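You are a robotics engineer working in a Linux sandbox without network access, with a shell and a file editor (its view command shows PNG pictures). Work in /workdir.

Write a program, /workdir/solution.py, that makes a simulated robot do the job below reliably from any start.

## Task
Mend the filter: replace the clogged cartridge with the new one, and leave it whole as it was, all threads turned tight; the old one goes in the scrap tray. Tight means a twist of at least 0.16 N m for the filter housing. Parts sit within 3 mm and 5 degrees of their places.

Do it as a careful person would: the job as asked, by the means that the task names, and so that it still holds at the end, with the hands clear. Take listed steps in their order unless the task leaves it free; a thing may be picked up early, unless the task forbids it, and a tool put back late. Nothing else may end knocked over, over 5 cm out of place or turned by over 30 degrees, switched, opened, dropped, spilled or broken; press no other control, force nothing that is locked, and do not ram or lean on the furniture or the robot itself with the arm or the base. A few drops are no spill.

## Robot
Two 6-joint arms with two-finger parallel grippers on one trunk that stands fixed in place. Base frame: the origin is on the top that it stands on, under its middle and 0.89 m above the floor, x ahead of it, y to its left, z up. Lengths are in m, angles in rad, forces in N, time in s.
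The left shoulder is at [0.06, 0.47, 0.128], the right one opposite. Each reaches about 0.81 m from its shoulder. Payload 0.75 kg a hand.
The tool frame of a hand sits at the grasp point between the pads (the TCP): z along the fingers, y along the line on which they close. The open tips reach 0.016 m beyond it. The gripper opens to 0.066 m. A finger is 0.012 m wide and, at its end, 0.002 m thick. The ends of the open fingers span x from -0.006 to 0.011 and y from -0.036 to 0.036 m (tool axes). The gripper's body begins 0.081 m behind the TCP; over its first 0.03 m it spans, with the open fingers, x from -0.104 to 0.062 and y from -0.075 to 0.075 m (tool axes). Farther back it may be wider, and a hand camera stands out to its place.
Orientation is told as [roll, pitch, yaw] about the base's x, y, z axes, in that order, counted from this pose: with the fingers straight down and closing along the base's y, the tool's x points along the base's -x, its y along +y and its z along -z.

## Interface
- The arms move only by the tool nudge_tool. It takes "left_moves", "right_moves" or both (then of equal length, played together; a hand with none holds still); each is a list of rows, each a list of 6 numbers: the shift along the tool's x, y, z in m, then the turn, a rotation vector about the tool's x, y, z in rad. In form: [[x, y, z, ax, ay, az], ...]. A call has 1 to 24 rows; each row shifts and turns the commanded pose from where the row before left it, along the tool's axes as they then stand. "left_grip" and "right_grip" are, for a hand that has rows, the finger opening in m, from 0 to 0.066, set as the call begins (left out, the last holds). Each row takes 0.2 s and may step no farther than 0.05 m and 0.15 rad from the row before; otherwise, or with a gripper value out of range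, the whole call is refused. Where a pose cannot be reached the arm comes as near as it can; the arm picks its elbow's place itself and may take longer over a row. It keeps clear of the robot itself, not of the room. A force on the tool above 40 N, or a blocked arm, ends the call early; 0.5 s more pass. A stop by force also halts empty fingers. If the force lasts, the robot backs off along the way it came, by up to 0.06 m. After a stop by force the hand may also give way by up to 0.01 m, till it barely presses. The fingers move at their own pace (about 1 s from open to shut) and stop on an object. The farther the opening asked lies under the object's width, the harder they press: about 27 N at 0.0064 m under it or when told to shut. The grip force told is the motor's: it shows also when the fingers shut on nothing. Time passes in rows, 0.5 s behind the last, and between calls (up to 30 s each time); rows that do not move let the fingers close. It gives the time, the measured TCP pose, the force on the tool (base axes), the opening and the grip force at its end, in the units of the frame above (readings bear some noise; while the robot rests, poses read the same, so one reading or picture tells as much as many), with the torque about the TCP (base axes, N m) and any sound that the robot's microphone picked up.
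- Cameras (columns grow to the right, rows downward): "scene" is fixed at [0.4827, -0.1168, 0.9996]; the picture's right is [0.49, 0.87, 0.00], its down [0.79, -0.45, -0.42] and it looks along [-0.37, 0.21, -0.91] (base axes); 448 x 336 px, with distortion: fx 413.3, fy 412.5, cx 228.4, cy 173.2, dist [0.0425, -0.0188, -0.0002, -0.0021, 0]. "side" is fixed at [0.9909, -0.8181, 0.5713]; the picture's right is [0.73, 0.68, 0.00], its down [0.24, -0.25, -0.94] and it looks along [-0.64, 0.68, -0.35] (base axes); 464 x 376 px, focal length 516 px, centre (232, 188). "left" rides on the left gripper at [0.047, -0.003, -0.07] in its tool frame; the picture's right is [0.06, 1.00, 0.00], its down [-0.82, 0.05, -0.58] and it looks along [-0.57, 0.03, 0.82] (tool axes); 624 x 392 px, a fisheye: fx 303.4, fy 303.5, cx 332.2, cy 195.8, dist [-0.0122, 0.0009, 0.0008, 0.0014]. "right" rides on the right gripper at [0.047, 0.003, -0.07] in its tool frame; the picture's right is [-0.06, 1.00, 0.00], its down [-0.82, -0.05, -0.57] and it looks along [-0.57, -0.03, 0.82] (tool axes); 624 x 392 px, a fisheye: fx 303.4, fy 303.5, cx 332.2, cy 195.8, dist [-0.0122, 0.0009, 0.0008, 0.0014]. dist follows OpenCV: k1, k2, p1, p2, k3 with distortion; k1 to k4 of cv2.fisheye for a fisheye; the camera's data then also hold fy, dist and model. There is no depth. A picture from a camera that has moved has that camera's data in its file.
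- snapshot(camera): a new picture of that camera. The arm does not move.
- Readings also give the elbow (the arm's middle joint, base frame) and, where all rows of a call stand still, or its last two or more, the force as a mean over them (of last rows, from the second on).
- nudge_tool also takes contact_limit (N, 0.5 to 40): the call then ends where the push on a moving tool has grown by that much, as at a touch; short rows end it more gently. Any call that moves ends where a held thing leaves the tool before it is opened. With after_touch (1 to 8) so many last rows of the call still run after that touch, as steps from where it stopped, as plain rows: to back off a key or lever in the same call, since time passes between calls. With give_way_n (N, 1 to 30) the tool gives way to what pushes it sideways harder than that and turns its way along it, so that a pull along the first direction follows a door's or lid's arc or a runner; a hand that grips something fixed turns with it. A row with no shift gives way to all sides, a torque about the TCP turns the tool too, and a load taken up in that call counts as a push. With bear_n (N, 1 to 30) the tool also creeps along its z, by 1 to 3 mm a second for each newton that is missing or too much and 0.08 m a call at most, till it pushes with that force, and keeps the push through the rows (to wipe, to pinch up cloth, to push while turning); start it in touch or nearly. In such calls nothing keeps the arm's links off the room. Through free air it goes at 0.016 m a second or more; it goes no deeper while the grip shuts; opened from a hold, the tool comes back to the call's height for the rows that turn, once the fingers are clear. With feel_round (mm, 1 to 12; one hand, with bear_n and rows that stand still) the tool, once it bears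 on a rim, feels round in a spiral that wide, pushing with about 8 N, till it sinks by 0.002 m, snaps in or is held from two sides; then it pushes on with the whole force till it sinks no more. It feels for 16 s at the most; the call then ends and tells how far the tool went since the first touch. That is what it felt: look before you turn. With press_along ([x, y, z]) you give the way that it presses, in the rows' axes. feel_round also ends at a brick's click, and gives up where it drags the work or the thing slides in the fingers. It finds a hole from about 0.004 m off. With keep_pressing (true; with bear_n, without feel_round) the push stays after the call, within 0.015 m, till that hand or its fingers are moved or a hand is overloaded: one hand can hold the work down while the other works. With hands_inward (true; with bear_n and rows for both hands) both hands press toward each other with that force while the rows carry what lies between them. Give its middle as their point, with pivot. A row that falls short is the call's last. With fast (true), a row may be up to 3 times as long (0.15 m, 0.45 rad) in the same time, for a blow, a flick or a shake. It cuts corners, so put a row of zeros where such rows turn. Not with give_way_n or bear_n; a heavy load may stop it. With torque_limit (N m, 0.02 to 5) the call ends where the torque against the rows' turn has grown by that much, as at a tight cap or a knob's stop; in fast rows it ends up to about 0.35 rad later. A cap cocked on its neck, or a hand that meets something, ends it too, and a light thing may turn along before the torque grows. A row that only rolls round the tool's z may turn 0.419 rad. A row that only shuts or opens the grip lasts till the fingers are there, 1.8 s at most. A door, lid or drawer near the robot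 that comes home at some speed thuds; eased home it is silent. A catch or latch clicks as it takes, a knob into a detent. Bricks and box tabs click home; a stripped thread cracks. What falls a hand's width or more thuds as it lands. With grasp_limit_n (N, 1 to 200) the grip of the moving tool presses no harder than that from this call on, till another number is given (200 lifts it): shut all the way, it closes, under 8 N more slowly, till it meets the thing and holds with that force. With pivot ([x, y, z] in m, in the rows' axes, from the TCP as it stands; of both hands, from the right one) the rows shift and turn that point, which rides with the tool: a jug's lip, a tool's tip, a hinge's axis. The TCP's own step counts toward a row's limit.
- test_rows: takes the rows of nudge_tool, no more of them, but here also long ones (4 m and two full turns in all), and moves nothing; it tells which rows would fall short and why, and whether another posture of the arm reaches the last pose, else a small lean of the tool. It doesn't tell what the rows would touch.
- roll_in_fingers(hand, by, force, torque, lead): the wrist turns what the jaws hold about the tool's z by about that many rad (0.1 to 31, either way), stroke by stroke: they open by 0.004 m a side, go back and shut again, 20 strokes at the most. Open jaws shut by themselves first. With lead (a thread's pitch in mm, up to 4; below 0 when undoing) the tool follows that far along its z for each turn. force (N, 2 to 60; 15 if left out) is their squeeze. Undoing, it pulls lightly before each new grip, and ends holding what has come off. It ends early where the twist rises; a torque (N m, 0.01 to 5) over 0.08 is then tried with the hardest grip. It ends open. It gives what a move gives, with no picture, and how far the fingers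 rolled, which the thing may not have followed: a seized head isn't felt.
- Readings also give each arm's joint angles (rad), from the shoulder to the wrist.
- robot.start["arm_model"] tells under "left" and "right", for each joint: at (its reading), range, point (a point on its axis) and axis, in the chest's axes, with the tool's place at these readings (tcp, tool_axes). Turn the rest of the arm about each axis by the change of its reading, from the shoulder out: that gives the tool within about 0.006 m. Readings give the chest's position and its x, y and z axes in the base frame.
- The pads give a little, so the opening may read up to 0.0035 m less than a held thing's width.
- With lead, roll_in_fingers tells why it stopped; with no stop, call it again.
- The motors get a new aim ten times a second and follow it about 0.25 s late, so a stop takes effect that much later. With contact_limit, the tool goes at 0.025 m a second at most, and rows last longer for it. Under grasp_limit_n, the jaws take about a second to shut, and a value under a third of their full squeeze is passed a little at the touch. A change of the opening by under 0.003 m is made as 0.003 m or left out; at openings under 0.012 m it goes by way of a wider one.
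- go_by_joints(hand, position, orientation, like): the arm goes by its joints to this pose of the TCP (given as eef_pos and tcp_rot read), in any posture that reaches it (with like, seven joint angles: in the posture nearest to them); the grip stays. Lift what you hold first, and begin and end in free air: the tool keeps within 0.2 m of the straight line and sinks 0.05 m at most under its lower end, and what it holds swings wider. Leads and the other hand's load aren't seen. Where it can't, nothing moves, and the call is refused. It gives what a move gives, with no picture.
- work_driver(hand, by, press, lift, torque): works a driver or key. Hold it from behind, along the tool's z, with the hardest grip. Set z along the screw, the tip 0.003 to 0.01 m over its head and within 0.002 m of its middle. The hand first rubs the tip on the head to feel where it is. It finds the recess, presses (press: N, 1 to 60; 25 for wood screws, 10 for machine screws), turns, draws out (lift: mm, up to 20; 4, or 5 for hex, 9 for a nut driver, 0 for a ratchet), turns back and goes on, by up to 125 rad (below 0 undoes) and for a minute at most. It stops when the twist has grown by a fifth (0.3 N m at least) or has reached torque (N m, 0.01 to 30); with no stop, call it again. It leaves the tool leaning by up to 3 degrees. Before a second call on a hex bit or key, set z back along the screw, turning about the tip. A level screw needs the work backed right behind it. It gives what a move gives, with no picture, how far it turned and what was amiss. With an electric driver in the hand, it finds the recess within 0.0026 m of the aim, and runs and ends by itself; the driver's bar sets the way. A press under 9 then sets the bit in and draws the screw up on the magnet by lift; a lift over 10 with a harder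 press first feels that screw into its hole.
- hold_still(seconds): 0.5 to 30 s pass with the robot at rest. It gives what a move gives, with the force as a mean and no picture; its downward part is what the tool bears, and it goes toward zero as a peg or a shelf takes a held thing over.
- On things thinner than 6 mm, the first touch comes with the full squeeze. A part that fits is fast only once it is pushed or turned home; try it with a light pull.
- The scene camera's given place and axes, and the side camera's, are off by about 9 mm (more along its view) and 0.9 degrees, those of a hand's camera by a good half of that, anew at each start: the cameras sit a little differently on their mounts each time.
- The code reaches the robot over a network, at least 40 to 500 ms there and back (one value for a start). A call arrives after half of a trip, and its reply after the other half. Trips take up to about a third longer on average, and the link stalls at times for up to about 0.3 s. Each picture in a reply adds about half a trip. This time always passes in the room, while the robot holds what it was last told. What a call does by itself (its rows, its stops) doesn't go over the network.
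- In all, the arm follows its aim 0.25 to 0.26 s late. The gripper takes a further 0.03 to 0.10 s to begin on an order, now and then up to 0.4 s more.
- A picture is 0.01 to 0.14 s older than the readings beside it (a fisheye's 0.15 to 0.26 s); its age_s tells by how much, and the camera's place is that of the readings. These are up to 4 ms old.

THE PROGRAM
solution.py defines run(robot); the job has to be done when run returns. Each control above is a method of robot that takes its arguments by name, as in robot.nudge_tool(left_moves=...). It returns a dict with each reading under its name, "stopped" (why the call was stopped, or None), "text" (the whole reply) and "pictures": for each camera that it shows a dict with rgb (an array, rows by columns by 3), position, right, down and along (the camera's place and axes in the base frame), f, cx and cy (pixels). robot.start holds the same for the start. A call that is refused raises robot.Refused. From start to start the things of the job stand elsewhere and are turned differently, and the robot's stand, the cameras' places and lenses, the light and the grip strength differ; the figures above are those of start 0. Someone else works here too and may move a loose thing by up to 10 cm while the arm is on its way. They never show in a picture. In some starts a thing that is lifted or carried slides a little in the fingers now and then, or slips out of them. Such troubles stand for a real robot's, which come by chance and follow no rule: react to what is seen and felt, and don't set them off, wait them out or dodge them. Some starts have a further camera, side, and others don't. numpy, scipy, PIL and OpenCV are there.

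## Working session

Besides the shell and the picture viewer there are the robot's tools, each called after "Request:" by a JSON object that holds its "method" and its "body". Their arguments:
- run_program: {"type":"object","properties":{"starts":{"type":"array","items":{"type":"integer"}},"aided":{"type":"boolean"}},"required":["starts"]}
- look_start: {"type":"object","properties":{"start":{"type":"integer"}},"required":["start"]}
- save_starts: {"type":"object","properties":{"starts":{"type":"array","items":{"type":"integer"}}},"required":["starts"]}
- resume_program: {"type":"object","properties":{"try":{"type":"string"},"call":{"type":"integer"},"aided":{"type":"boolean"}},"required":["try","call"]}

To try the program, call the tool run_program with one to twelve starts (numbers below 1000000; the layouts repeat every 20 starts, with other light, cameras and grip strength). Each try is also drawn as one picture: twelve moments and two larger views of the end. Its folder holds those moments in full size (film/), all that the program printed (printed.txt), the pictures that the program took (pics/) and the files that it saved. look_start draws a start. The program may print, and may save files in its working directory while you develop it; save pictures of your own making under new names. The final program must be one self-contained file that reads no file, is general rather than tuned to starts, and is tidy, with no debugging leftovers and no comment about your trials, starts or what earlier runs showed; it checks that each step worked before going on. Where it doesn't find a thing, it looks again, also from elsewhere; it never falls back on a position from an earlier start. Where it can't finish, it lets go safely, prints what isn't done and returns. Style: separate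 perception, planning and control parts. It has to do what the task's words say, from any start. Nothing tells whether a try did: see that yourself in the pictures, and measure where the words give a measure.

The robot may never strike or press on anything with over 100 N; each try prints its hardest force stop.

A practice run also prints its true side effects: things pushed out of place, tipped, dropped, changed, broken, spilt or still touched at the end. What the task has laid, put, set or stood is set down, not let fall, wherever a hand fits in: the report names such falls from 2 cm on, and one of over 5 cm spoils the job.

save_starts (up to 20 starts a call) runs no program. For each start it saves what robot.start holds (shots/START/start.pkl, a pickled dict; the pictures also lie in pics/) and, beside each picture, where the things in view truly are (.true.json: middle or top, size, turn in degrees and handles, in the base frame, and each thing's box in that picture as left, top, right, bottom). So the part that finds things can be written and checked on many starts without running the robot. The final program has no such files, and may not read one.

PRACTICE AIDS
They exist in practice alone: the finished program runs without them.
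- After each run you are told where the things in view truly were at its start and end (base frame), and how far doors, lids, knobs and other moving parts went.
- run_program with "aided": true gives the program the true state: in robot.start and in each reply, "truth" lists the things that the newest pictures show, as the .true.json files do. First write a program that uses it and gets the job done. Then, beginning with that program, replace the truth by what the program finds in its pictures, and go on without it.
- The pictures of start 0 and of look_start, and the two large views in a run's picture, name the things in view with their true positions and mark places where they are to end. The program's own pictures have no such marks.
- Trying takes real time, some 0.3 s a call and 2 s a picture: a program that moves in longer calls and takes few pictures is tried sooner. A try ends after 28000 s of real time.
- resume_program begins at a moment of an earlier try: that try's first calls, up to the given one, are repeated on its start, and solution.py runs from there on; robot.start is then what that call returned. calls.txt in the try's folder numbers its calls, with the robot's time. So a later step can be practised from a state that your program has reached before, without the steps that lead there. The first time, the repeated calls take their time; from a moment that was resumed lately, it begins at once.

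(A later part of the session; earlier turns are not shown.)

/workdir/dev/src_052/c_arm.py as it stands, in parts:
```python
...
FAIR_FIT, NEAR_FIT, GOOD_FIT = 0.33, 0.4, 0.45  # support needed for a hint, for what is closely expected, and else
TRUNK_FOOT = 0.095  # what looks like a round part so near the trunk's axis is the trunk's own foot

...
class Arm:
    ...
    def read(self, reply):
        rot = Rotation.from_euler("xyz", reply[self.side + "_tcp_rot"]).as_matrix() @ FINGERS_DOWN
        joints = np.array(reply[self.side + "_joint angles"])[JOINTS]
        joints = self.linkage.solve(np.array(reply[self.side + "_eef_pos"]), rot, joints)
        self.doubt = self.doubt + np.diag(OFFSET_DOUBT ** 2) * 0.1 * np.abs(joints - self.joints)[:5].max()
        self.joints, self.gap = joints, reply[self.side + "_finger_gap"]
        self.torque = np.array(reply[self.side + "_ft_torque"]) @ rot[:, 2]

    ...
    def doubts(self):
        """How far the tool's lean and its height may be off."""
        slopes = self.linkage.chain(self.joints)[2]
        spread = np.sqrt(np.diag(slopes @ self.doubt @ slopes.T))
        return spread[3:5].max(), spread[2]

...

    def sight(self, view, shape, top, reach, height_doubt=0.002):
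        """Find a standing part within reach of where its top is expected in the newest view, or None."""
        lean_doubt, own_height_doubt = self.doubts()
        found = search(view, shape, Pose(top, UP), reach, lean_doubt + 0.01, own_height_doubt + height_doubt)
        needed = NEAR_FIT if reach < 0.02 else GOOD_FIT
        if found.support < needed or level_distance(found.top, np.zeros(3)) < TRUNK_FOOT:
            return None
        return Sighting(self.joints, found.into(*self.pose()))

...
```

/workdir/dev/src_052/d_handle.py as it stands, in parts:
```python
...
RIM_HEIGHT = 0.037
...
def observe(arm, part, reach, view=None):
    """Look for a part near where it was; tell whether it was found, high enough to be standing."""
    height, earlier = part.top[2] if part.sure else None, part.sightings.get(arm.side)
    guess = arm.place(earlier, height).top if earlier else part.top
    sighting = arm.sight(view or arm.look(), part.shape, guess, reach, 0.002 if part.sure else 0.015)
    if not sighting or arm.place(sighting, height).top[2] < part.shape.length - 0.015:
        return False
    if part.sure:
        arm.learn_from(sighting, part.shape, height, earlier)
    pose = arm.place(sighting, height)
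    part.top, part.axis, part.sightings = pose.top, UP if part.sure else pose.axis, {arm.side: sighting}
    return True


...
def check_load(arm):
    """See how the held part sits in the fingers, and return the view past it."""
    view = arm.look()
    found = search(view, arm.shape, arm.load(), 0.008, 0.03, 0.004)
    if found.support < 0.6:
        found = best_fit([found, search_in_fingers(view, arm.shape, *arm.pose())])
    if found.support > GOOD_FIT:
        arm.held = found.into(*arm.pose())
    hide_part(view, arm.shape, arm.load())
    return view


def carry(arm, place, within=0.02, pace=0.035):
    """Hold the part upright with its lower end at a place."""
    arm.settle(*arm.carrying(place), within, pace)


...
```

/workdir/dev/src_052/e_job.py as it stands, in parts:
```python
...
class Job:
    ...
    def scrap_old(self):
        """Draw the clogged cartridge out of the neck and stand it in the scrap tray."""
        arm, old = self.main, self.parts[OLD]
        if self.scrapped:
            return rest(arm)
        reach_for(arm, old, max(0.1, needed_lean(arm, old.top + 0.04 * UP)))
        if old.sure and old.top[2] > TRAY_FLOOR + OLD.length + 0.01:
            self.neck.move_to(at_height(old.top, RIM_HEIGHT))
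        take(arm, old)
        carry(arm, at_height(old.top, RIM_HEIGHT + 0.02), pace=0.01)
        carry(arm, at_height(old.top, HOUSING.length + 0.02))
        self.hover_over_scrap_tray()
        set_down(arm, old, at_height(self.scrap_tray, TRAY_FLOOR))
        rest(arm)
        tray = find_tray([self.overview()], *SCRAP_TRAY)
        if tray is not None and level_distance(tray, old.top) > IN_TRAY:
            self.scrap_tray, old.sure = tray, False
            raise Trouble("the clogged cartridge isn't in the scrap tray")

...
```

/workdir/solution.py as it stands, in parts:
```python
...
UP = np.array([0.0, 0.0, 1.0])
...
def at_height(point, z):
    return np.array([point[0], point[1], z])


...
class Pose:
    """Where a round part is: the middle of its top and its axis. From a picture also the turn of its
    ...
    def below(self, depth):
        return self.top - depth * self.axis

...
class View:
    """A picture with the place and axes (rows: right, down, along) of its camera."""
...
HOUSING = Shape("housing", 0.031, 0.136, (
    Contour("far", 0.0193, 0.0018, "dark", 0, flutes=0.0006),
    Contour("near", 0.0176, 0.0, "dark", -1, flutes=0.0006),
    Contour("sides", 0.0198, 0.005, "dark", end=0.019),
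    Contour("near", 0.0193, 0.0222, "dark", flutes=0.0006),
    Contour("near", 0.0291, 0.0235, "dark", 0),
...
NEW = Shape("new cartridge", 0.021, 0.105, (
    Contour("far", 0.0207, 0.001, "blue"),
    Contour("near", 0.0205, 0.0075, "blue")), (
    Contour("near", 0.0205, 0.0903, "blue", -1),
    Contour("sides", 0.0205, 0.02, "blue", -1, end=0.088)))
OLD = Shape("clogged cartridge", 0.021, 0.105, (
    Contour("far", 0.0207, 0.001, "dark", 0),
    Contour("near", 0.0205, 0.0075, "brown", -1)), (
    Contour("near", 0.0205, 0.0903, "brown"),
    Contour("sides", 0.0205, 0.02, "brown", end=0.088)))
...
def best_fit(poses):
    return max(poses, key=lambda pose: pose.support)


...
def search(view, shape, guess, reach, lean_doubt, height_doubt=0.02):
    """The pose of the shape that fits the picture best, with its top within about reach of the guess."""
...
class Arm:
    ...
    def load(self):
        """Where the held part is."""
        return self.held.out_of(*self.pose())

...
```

View /workdir/v/m.png

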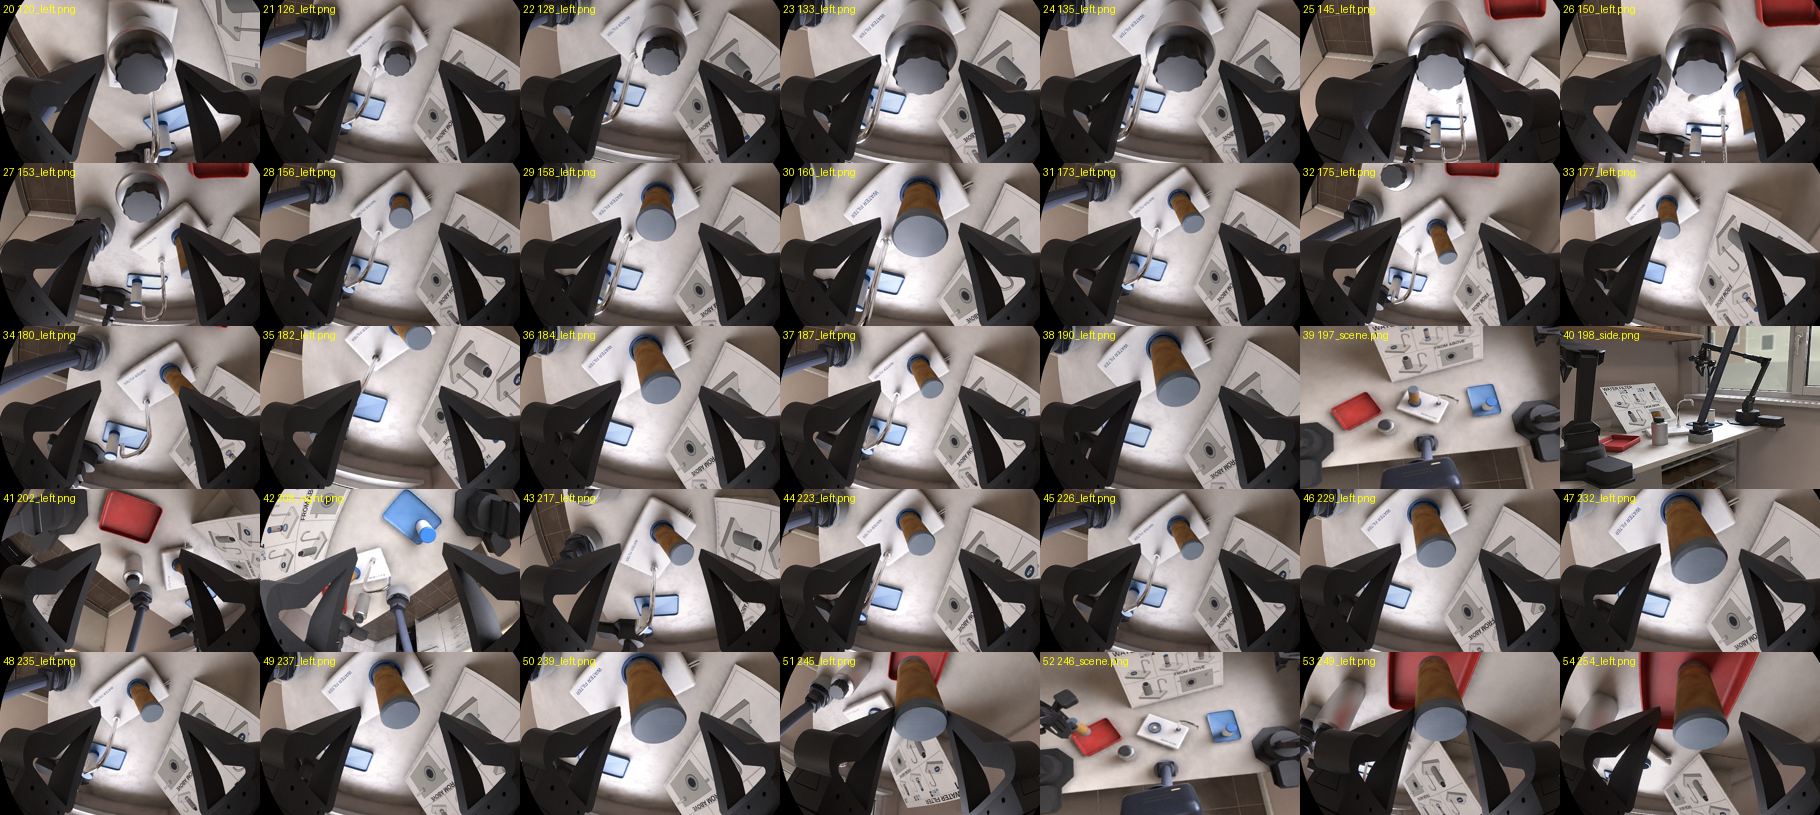

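View /workdir/v/m2.png

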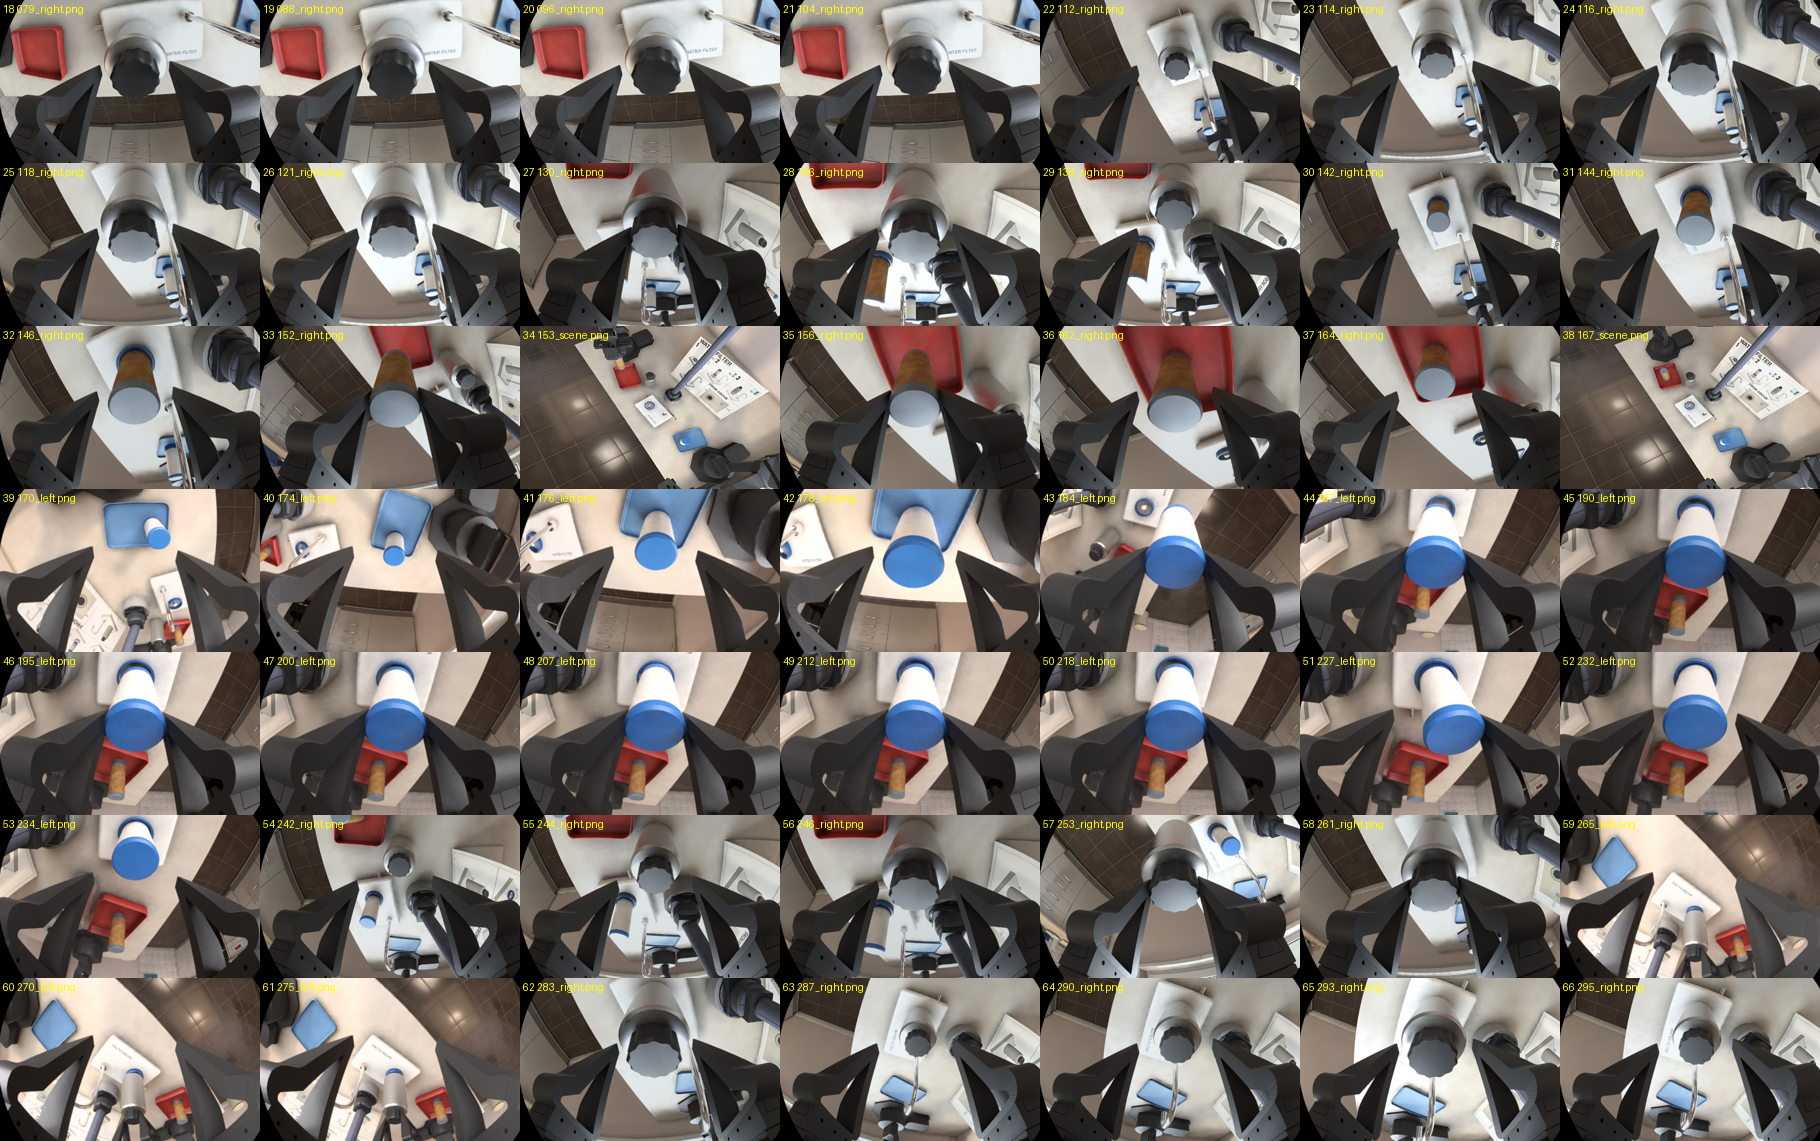

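```bash
cd /workdir && sed -n 126,165p runs/053_start622/calls.txt | tr '\n' ';'; echo; cat runs/053_start622/pics/173_left.json; cat > dev/t_622.py <<'EOF'
import sys, json, time; sys.path.insert(0,'/workdir')
from solution import *
from PIL import Image
np.set_printoptions(precision=3, suppress=True)
for n in (156,158,160,173,175,177,180,182,184,187,190,223,226,229,232,235,237,239):
    f=f'/workdir/runs/053_start622/pics/{n}_left'
    pic=json.load(open(f+'.json')); pic['rgb']=np.array(Image.open(f+'.png').convert('RGB'))
    v=View(pic); out=[]
    for lean in (0.03,0.08):
        t=time.time()
        p=search(v,OLD,Pose(np.array([0.211,0.023,0.13]),UP),0.04,lean,0.017)
        out.append(f"sup {p.support:.2f} top {p.top} ax {np.degrees(p.axis[:2]).round(1)} {time.time()-t:.1f}s")
    print(n,' | '.join(out))
EOF
python3 dev/t_622.py
```

```text
126 245.0 s snapshot;127 247.7 s nudge_tool;128 248.1 s snapshot;129 250.6 s nudge_tool;130 250.9 s snapshot;131 253.2 s nudge_tool;132 256.0 s nudge_tool;133 258.6 s nudge_tool;134 260.5 s nudge_tool;135 262.7 s nudge_tool;136 263.8 s nudge_tool;137 265.4 s nudge_tool;138 266.5 s nudge_tool;139 268.1 s nudge_tool;140 270.4 s nudge_tool;141 270.7 s snapshot;142 274.3 s nudge_tool;143 274.6 s snapshot;144 278.4 s nudge_tool;145 278.8 s snapshot;146 283.0 s nudge_tool;147 283.3 s snapshot;148 287.3 s nudge_tool;149 287.7 s snapshot;150 290.9 s nudge_tool;151 291.2 s snapshot;152 294.3 s nudge_tool;153 296.4 s nudge_tool;154 296.7 s snapshot;155 300.0 s nudge_tool;156 300.3 s snapshot;157 302.0 s nudge_tool;158 304.7 s nudge_tool;159 305.7 s nudge_tool;160 307.4 s nudge_tool;161 313.0 s nudge_tool;162 314.9 s nudge_tool;163 315.2 s snapshot;164 328.5 s snapshot;165 345.4 s nudge_tool;
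{"position": [0.1855, 0.1022, 0.3234], "right": [0.9146, 0.4032, 0.0326], "down": [0.3225, -0.7755, 0.5428], "along": [0.2441, -0.4859, -0.8392], "f": 303.4, "cx": 332.2, "cy": 195.8, "fy": 303.5, "dist": [-0.0122, 0.0009, 0.0008, 0.0014], "model": "fisheye", "age_s": 0.218}156 sup 0.77 top [0.222 0.039 0.125] ax [-1.  -3.1] 0.1s | sup 0.77 top [0.222 0.039 0.125] ax [-1.  -3.1] 0.1s
158 sup 0.91 top [0.221 0.033 0.123] ax [-1.  -3.1] 0.1s | sup 0.92 top [0.221 0.033 0.123] ax [-1.  -3.1] 0.1s
160 sup 0.90 top [0.22  0.031 0.123] ax [-1.  -3.1] 0.4s | sup 0.91 top [0.22  0.031 0.123] ax [-1.  -3.1] 0.7s
173 sup 0.43 top [0.251 0.033 0.116] ax [1.2 0.5] 0.4s | sup 0.94 top [0.251 0.035 0.124] ax [15.6 -5.1] 0.3s
175 sup 0.48 top [0.247 0.045 0.138] ax [6.8 4.6] 0.4s | sup 0.97 top [0.252 0.036 0.12 ] ax [15.5 -5. ] 0.1s
177 sup 0.34 top [0.248 0.028 0.107] ax [0.4 0. ] 0.4s | sup 0.82 top [0.249 0.035 0.122] ax [16.5 -5.1] 0.8s
180 sup 0.37 top [0.198 0.056 0.103] ax [-0.2  2.8] 0.5s | sup 0.57 top [0.253 0.035 0.129] ax [13.5 -5. ] 0.8s
182 sup 0.63 top [0.25  0.034 0.124] ax [4.4 1.5] 0.4s | sup 0.87 top [0.25  0.034 0.127] ax [15.3 -4.7] 0.4s
184 sup 0.32 top [0.25  0.029 0.126] ax [5.2 1.3] 0.4s | sup 0.95 top [0.25  0.029 0.124] ax [15.8 -5.3] 0.6s
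187 sup 0.47 top [0.255 0.03  0.108] ax [ 4.4 -1. ] 0.4s | sup 0.96 top [0.252 0.035 0.124] ax [15.6 -5.2] 0.4s
190 sup 0.30 top [0.25  0.028 0.126] ax [4.5 1.9] 0.5s | sup 0.95 top [0.25  0.028 0.124] ax [15.9 -5.3] 0.8s
223 sup 0.44 top [0.251 0.03  0.113] ax [ 4.4 -0.2] 0.4s | sup 0.94 top [0.25  0.033 0.125] ax [15.9 -5.3] 0.4s
226 sup 0.48 top [0.255 0.029 0.108] ax [ 4.4 -1.3] 0.4s | sup 0.94 top [0.252 0.035 0.124] ax [15.8 -5.1] 0.4s
229 sup 0.29 top [0.25  0.029 0.125] ax [4.9 2.4] 0.4s | sup 0.95 top [0.25  0.029 0.124] ax [15.9 -5.2] 0.4s
232 sup 0.25 top [0.25  0.026 0.126] ax [5.  1.1] 0.4s | sup 0.94 top [0.25  0.027 0.125] ax [15.9 -5.3] 0.6s
235 sup 0.47 top [0.215 0.058 0.102] ax [-0.2 -0.2] 0.4s | sup 0.94 top [0.252 0.035 0.124] ax [15.6 -5.1] 0.3s
237 sup 0.33 top [0.253 0.024 0.109] ax [2.8 1.3] 0.4s | sup 0.95 top [0.25  0.029 0.124] ax [15.8 -5.3] 0.6s
239 sup 0.31 top [0.22  0.048 0.119] ax [0.2 0.1] 0.4s | sup 0.93 top [0.25  0.027 0.124] ax [15.9 -5.2] 0.6s
```

```bash
cd /workdir && cat > dev/t_lean.py <<'EOF'
import sys, glob, pickle, time; sys.path.insert(0,'/workdir')
from solution import *
np.set_printoptions(precision=1, suppress=True)
S={s.name:s for s in (HOUSING,NEW,OLD)}; N={"housing":"filter housing"}
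n=0; t0=time.time()
for run in sorted(glob.glob('/workdir/runs/04[58]_*/pics.pkl')):
    for i,p in enumerate(pickle.load(open(run,'rb'))):
        for f in p['fits']:
            if f['shape'] not in S or len(f['args'])<2 or f['args'][1]<0.015 or f['pose'][3]>=0.65: continue
            if time.time()-t0>400: print('cut',n); sys.exit()
            pic=dict(p['pic'],rgb=cv2.imdecode(p['png'],1)); v=View(pic,f['origin'],f['axes'])
            v.clear=np.float32(np.unpackbits(f['clear'])[:v.clear.size].reshape(v.clear.shape))
            sh=S[f['shape']]; w=search(v,sh,Pose(*f['guess']),f['reach'],0.1,f['args'][1]); n+=1
            if w.support>0.6:
                t=p['truth'].get(N.get(sh.name,sh.name))
                print(run.split('/')[-2],i,sh.name,f['reach'],'old %.2f new %.2f'%(f['pose'][3],w.support),'lean',np.degrees(np.arccos(w.axis[2])).round(),'top z %.3f'%w.top[2],t and (t['tilt'],(w.below(sh.length/2)-t['centre'])*1000))
print(n, time.time()-t0)
EOF
python3 dev/t_lean.py
```

```text
045_start416 9 housing 0.015 old 0.62 new 0.63 lean 1.0 top z 0.164 (0, array([18.2, -1.1,  0.7]))
045_start416 12 housing 0.015 old 0.64 new 0.63 lean 1.0 top z 0.167 (0, array([18. , -1.3,  0.8]))
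045_start416 13 housing 0.015 old 0.64 new 0.65 lean 0.0 top z 0.167 (0, array([17.4, -1.9,  0.4]))
045_start416 15 housing 0.015 old 0.62 new 0.60 lean 1.0 top z 0.170 (0, array([17.9, -0.8,  0.6]))
045_start416 16 housing 0.015 old 0.64 new 0.64 lean 1.0 top z 0.171 (0, array([18. , -1. ,  0.8]))
045_start417 53 housing 0.025 old 0.63 new 0.63 lean 2.0 top z 0.168 (0, array([ 2.3, -4.1, -2.1]))
045_start417 54 housing 0.015 old 0.63 new 0.63 lean 2.0 top z 0.168 (0, array([ 2.7, -3.8, -1.6]))
045_start417 55 housing 0.015 old 0.64 new 0.64 lean 2.0 top z 0.168 (0, array([ 2.9, -3.6, -1.5]))
045_start417 56 housing 0.025 old 0.64 new 0.64 lean 2.0 top z 0.168 (0, array([ 2.3, -3.8, -1.8]))
045_start417 58 housing 0.015 old 0.63 new 0.60 lean 2.0 top z 0.167 (0, array([ 2.7, -3.7, -1.6]))
045_start417 59 housing 0.015 old 0.64 new 0.63 lean 1.0 top z 0.166 (0, array([ 2.8, -4.1, -1.5]))
045_start417 61 housing 0.015 old 0.63 new 0.63 lean 2.0 top z 0.164 (0, array([ 2.7, -4.2, -1.5]))
045_start417 62 housing 0.015 old 0.65 new 0.65 lean 2.0 top z 0.163 (0, array([ 2.7, -4. , -1.7]))
045_start417 65 housing 0.015 old 0.65 new 0.66 lean 2.0 top z 0.160 (0, array([ 2.7, -4.2, -1.8]))
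045_start417 66 housing 0.015 old 0.65 new 0.64 lean 1.0 top z 0.159 (0, array([ 2.8, -3.8, -1.8]))
045_start418 52 housing 0.015 old 0.63 new 0.64 lean 2.0 top z 0.169 (0, array([-0.3, -1.6, -1.4]))
045_start418 54 housing 0.015 old 0.63 new 0.64 lean 2.0 top z 0.169 (0, array([-0.5, -1.3, -1.3]))
045_start418 55 housing 0.015 old 0.62 new 0.63 lean 2.0 top z 0.168 (0, array([-0.1, -2.5, -1.2]))
045_start418 56 housing 0.015 old 0.65 new 0.65 lean 1.0 top z 0.167 (0, array([ 0.8, -3.3, -1.4]))
045_start418 58 housing 0.015 old 0.65 new 0.66 lean 2.0 top z 0.165 (0, array([-0.1, -2.1, -1.2]))
045_start419 56 housing 0.015 old 0.62 new 0.61 lean 2.0 top z 0.171 (0, array([1.5, 7. , 0.7]))
045_start419 58 housing 0.015 old 0.63 new 0.62 lean 1.0 top z 0.169 (0, array([1.8, 5.9, 0.8]))
045_start419 62 housing 0.015 old 0.58 new 0.62 lean 1.0 top z 0.165 (0, array([3. , 5.7, 1. ]))
045_start419 63 housing 0.015 old 0.64 new 0.65 lean 1.0 top z 0.164 (0, array([2.6, 4.6, 0.8]))
045_start419 65 housing 0.015 old 0.62 new 0.64 lean 1.0 top z 0.162 (0, array([3.4, 5.6, 1. ]))
045_start420 12 housing 0.015 old 0.61 new 0.61 lean 0.0 top z 0.162 (0, array([ 3.6, -0.9, -1. ]))
045_start420 14 housing 0.015 old 0.58 new 0.61 lean 0.0 top z 0.164 (0, array([ 3.4, -0.5, -0.9]))
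045_start420 15 housing 0.015 old 0.64 new 0.64 lean 0.0 top z 0.165 (0, array([ 3.6, -0.7, -1. ]))
045_start420 17 housing 0.015 old 0.61 new 0.61 lean 1.0 top z 0.167 (0, array([ 3.2, -0. , -1.2]))
045_start420 18 housing 0.015 old 0.62 new 0.63 lean 0.0 top z 0.168 (0, array([ 3.7, -0.7, -1.2]))
045_start420 19 housing 0.015 old 0.61 new 0.62 lean 0.0 top z 0.169 (0, array([ 3.8, -0.8, -1. ]))
045_start420 20 housing 0.015 old 0.59 new 0.60 lean 0.0 top z 0.169 (0, array([ 3.9, -1.6, -1. ]))
045_start420 63 housing 0.015 old 0.64 new 0.65 lean 0.0 top z 0.137 (0, array([ 3. , -0. ,  0.6]))
045_start420 65 housing 0.015 old 0.65 new 0.65 lean 0.0 top z 0.136 (0, array([3. , 0.1, 0.4]))
045_start421 58 housing 0.015 old 0.64 new 0.63 lean 1.0 top z 0.169 (0, array([ 0.8,  1.9, -1. ]))
045_start421 59 housing 0.015 old 0.63 new 0.63 lean 1.0 top z 0.168 (0, array([ 1.2,  2.6, -0.8]))
045_start421 60 housing 0.015 old 0.63 new 0.64 lean 1.0 top z 0.167 (0, array([ 0.7,  2.7, -0.9]))
045_start421 61 housing 0.015 old 0.63 new 0.64 lean 1.0 top z 0.166 (0, array([ 0.7,  2.1, -0.9]))
045_start421 62 housing 0.015 old 0.60 new 0.63 lean 2.0 top z 0.165 (0, array([ 0.5,  2.1, -0.8]))
045_start421 63 housing 0.015 old 0.64 new 0.63 lean 1.0 top z 0.164 (0, array([ 0.1,  3.7, -0.7]))
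045_start421 64 housing 0.015 old 0.63 new 0.65 lean 1.0 top z 0.163 (0, array([ 1. ,  2.5, -1. ]))
045_start421 65 housing 0.015 old 0.63 new 0.63 lean 1.0 top z 0.162 (0, array([ 0.9,  2.2, -0.9]))
045_start421 66 housing 0.015 old 0.63 new 0.64 lean 1.0 top z 0.161 (0, array([ 0.6,  3. , -0.5]))
045_start421 67 housing 0.015 old 0.64 new 0.64 lean 1.0 top z 0.160 (0, array([ 1.1,  2.7, -0.9]))
045_start423 58 housing 0.025 old 0.64 new 0.65 lean 1.0 top z 0.169 (0, array([ 6.7,  2.9, -0.7]))
045_start423 61 housing 0.015 old 0.59 new 0.60 lean 1.0 top z 0.169 (0, array([ 5.7,  2.5, -1.2]))
045_start423 63 housing 0.015 old 0.59 new 0.61 lean 1.0 top z 0.167 (0, array([ 5.8,  2.5, -1.2]))
045_start423 64 housing 0.015 old 0.62 new 0.63 lean 1.0 top z 0.166 (0, array([ 5.8,  2.7, -1.2]))
045_start423 70 housing 0.015 old 0.60 new 0.61 lean 1.0 top z 0.160 (0, array([ 5.7,  2.7, -1.1]))
045_start433 58 housing 0.015 old 0.64 new 0.65 lean 1.0 top z 0.169 (0, array([-4.3, -3.4, -0.7]))
045_start433 60 housing 0.015 old 0.65 new 0.64 lean 1.0 top z 0.169 (0, array([-4.1, -3. , -1.3]))
045_start433 61 housing 0.015 old 0.61 new 0.63 lean 1.0 top z 0.168 (0, array([-4.4, -3.1, -0.9]))
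045_start433 62 housing 0.015 old 0.64 new 0.64 lean 1.0 top z 0.167 (0, array([-4.4, -2.9, -0.6]))
045_start433 64 housing 0.015 old 0.64 new 0.64 lean 1.0 top z 0.165 (0, array([-4.5, -3.2, -1. ]))
045_start433 65 housing 0.015 old 0.62 new 0.63 lean 1.0 top z 0.164 (0, array([-4.2, -3. , -0.8]))
045_start433 66 housing 0.015 old 0.61 new 0.62 lean 1.0 top z 0.163 (0, array([-4.3, -3. , -1. ]))
045_start433 67 housing 0.015 old 0.64 new 0.64 lean 1.0 top z 0.162 (0, array([-4.5, -3.3, -0.6]))
045_start433 69 housing 0.015 old 0.61 new 0.62 lean 1.0 top z 0.160 (0, array([-4.4, -3. , -0.6]))
045_start437 53 housing 0.04 old 0.65 new 0.66 lean 1.0 top z 0.168 (0, array([ 4.1,  0.1, -2.3]))
045_start437 55 housing 0.015 old 0.62 new 0.61 lean 1.0 top z 0.168 (0, array([ 4.2, -0.4, -1.9]))
045_start437 57 housing 0.015 old 0.59 new 0.60 lean 2.0 top z 0.168 (0, array([ 4. , -0.3, -1.9]))
045_start437 58 housing 0.015 old 0.61 new 0.62 lean 0.0 top z 0.167 (0, array([ 4.9, -1.3, -1.7]))
045_start437 59 housing 0.015 old 0.62 new 0.64 lean 1.0 top z 0.166 (0, array([ 4.1, -0.5, -1.8]))
045_start437 64 housing 0.015 old 0.64 new 0.65 lean 0.0 top z 0.161 (0, array([ 4.9, -0.8, -1.9]))
045_start437 66 housing 0.015 old 0.63 new 0.64 lean 1.0 top z 0.159 (0, array([ 4.8, -1.2, -1.8]))
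045_start452 71 housing 0.015 old 0.65 new 0.66 lean 2.0 top z 0.165 (0, array([-5.9, -4.6, -0.5]))
048_start0 12 housing 0.015 old 0.62 new 0.61 lean 1.0 top z 0.163 (0, array([ 3.9, -0.8, -0.4]))
048_start16 11 housing 0.015 old 0.60 new 0.65 lean 2.0 top z 0.162 (0, array([12.3, -2.9, -0.3]))
048_start16 12 housing 0.015 old 0.64 new 0.63 lean 1.0 top z 0.163 (0, array([12.6, -2.8, -0.2]))
048_start16 13 housing 0.015 old 0.62 new 0.62 lean 1.0 top z 0.164 (0, array([12.5, -2.9, -0.4]))
048_start16 14 housing 0.015 old 0.63 new 0.61 lean 2.0 top z 0.165 (0, array([12.4, -2.9, -0.3]))
048_start16 15 housing 0.015 old 0.63 new 0.62 lean 2.0 top z 0.166 (0, array([12.1, -3. , -0.3]))
048_start16 16 housing 0.015 old 0.64 new 0.62 lean 2.0 top z 0.167 (0, array([12.2, -2.7, -0.5]))
048_start16 18 housing 0.015 old 0.65 new 0.63 lean 2.0 top z 0.169 (0, array([12.3, -2.9, -0.4]))
048_start16 19 housing 0.015 old 0.64 new 0.63 lean 2.0 top z 0.170 (0, array([12.3, -2.7, -0.3]))
048_start17 30 housing 0.015 old 0.65 new 0.67 lean 0.0 top z 0.137 (0, array([ 8.3, -3.4,  0.7]))
048_start2 6 housing 0.015 old 0.64 new 0.65 lean 1.0 top z 0.162 (0, array([ 5.8, -7.7,  0.3]))
048_start2 8 housing 0.015 old 0.64 new 0.64 lean 0.0 top z 0.164 (0, array([ 5.6, -7.5,  0.2]))
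048_start2 10 housing 0.015 old 0.62 new 0.64 lean 0.0 top z 0.166 (0, array([ 5.6, -7.7,  0.3]))
048_start2 13 housing 0.015 old 0.62 new 0.63 lean 1.0 top z 0.169 (0, array([ 5.5, -7.4,  0.1]))
048_start2 15 housing 0.015 old 0.64 new 0.65 lean 0.0 top z 0.170 (0, array([ 5.8, -8.5,  0.5]))
cut 252
```

```bash
cd /workdir && python3 - <<'EOF'
p='src/c_arm.py'; s=open(p).read()
old=s[s.index("    def sight(self"):s.index("        needed = NEAR_FIT")]
new='''    def sight(self, view, shape, top, reach, sure=True):
        """Find a standing part within reach of where its top is expected in the newest view, or None.
        Unless it surely stands upright at that height, it may also lean in the neck or on a rim."""
        lean_doubt, height_doubt = np.add(self.doubts(), [0.01, 0.002 if sure else 0.015])
        found = search(view, shape, Pose(top, UP), reach, lean_doubt, height_doubt)
        if not sure and found.support < CLEAR_FIT:
            leaning = search(view, shape, Pose(top, UP), reach, 0.1, height_doubt)
            found = leaning if leaning.support > CLEAR_FIT else found
'''
s=s.replace(old,new)
s=s.replace("TRUNK_FOOT = 0.095","CLEAR_FIT = 0.6  # support that leaves no doubt\nTRUNK_FOOT = 0.095")
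open(p,'w').write(s)
p='src/d_handle.py'; s=open(p).read()
s=s.replace("part.shape, guess, reach, 0.002 if part.sure else 0.015)","part.shape, guess, reach, part.sure)")
s=s.replace("    if found.support < 0.6:\n        found = best_fit([found, search_in_fingers","    if found.support < CLEAR_FIT:\n        found = best_fit([found, search_in_fingers")
open(p,'w').write(s)
p='src/e_job.py'; s=open(p).read()
s=s.replace("carry(arm, at_height(old.top, RIM_HEIGHT + 0.02), pace=0.01)","carry(arm, at_height(old.top - OLD.length * old.axis, RIM_HEIGHT + 0.02), pace=0.01)")
open(p,'w').write(s)
EOF
./build.sh && diff dev/solution_052.py solution.py; awk 'length>120' solution.py; grep -n "\.sight(" solution.py
```

```text
1440 solution.py
488a489
> CLEAR_FIT = 0.6  # support that leaves no doubt
746,749c747,754
<     def sight(self, view, shape, top, reach, height_doubt=0.002):
<         """Find a standing part within reach of where its top is expected in the newest view, or None."""
<         lean_doubt, own_height_doubt = self.doubts()
<         found = search(view, shape, Pose(top, UP), reach, lean_doubt + 0.01, own_height_doubt + height_doubt)
---
>     def sight(self, view, shape, top, reach, sure=True):
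>         """Find a standing part within reach of where its top is expected in the newest view, or None.
>         Unless it surely stands upright at that height, it may also lean in the neck or on a rim."""
>         lean_doubt, height_doubt = np.add(self.doubts(), [0.01, 0.002 if sure else 0.015])
>         found = search(view, shape, Pose(top, UP), reach, lean_doubt, height_doubt)
>         if not sure and found.support < CLEAR_FIT:
>             leaning = search(view, shape, Pose(top, UP), reach, 0.1, height_doubt)
>             found = leaning if leaning.support > CLEAR_FIT else found
835c840
<     sighting = arm.sight(view or arm.look(), part.shape, guess, reach, 0.002 if part.sure else 0.015)
---
>     sighting = arm.sight(view or arm.look(), part.shape, guess, reach, part.sure)
952c957
<     if found.support < 0.6:
---
>     if found.support < CLEAR_FIT:
1304c1309
<         carry(arm, at_height(old.top, RIM_HEIGHT + 0.02), pace=0.01)
---
>         carry(arm, at_height(old.top - OLD.length * old.axis, RIM_HEIGHT + 0.02), pace=0.01)
840:    sighting = arm.sight(view or arm.look(), part.shape, guess, reach, part.sure)
853:    housing = arm.sight(view, FOOT, foot, 0.04)
857:    neck = arm.sight(view, NECK, arm.place(housing).below(foot[2] - RIM_HEIGHT), 0.012)
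```

```bash
cd /workdir && cp solution.py dev/solution_054.py && rm -rf dev/src_054 && cp -r src dev/src_054
```

```text
(no output)
```

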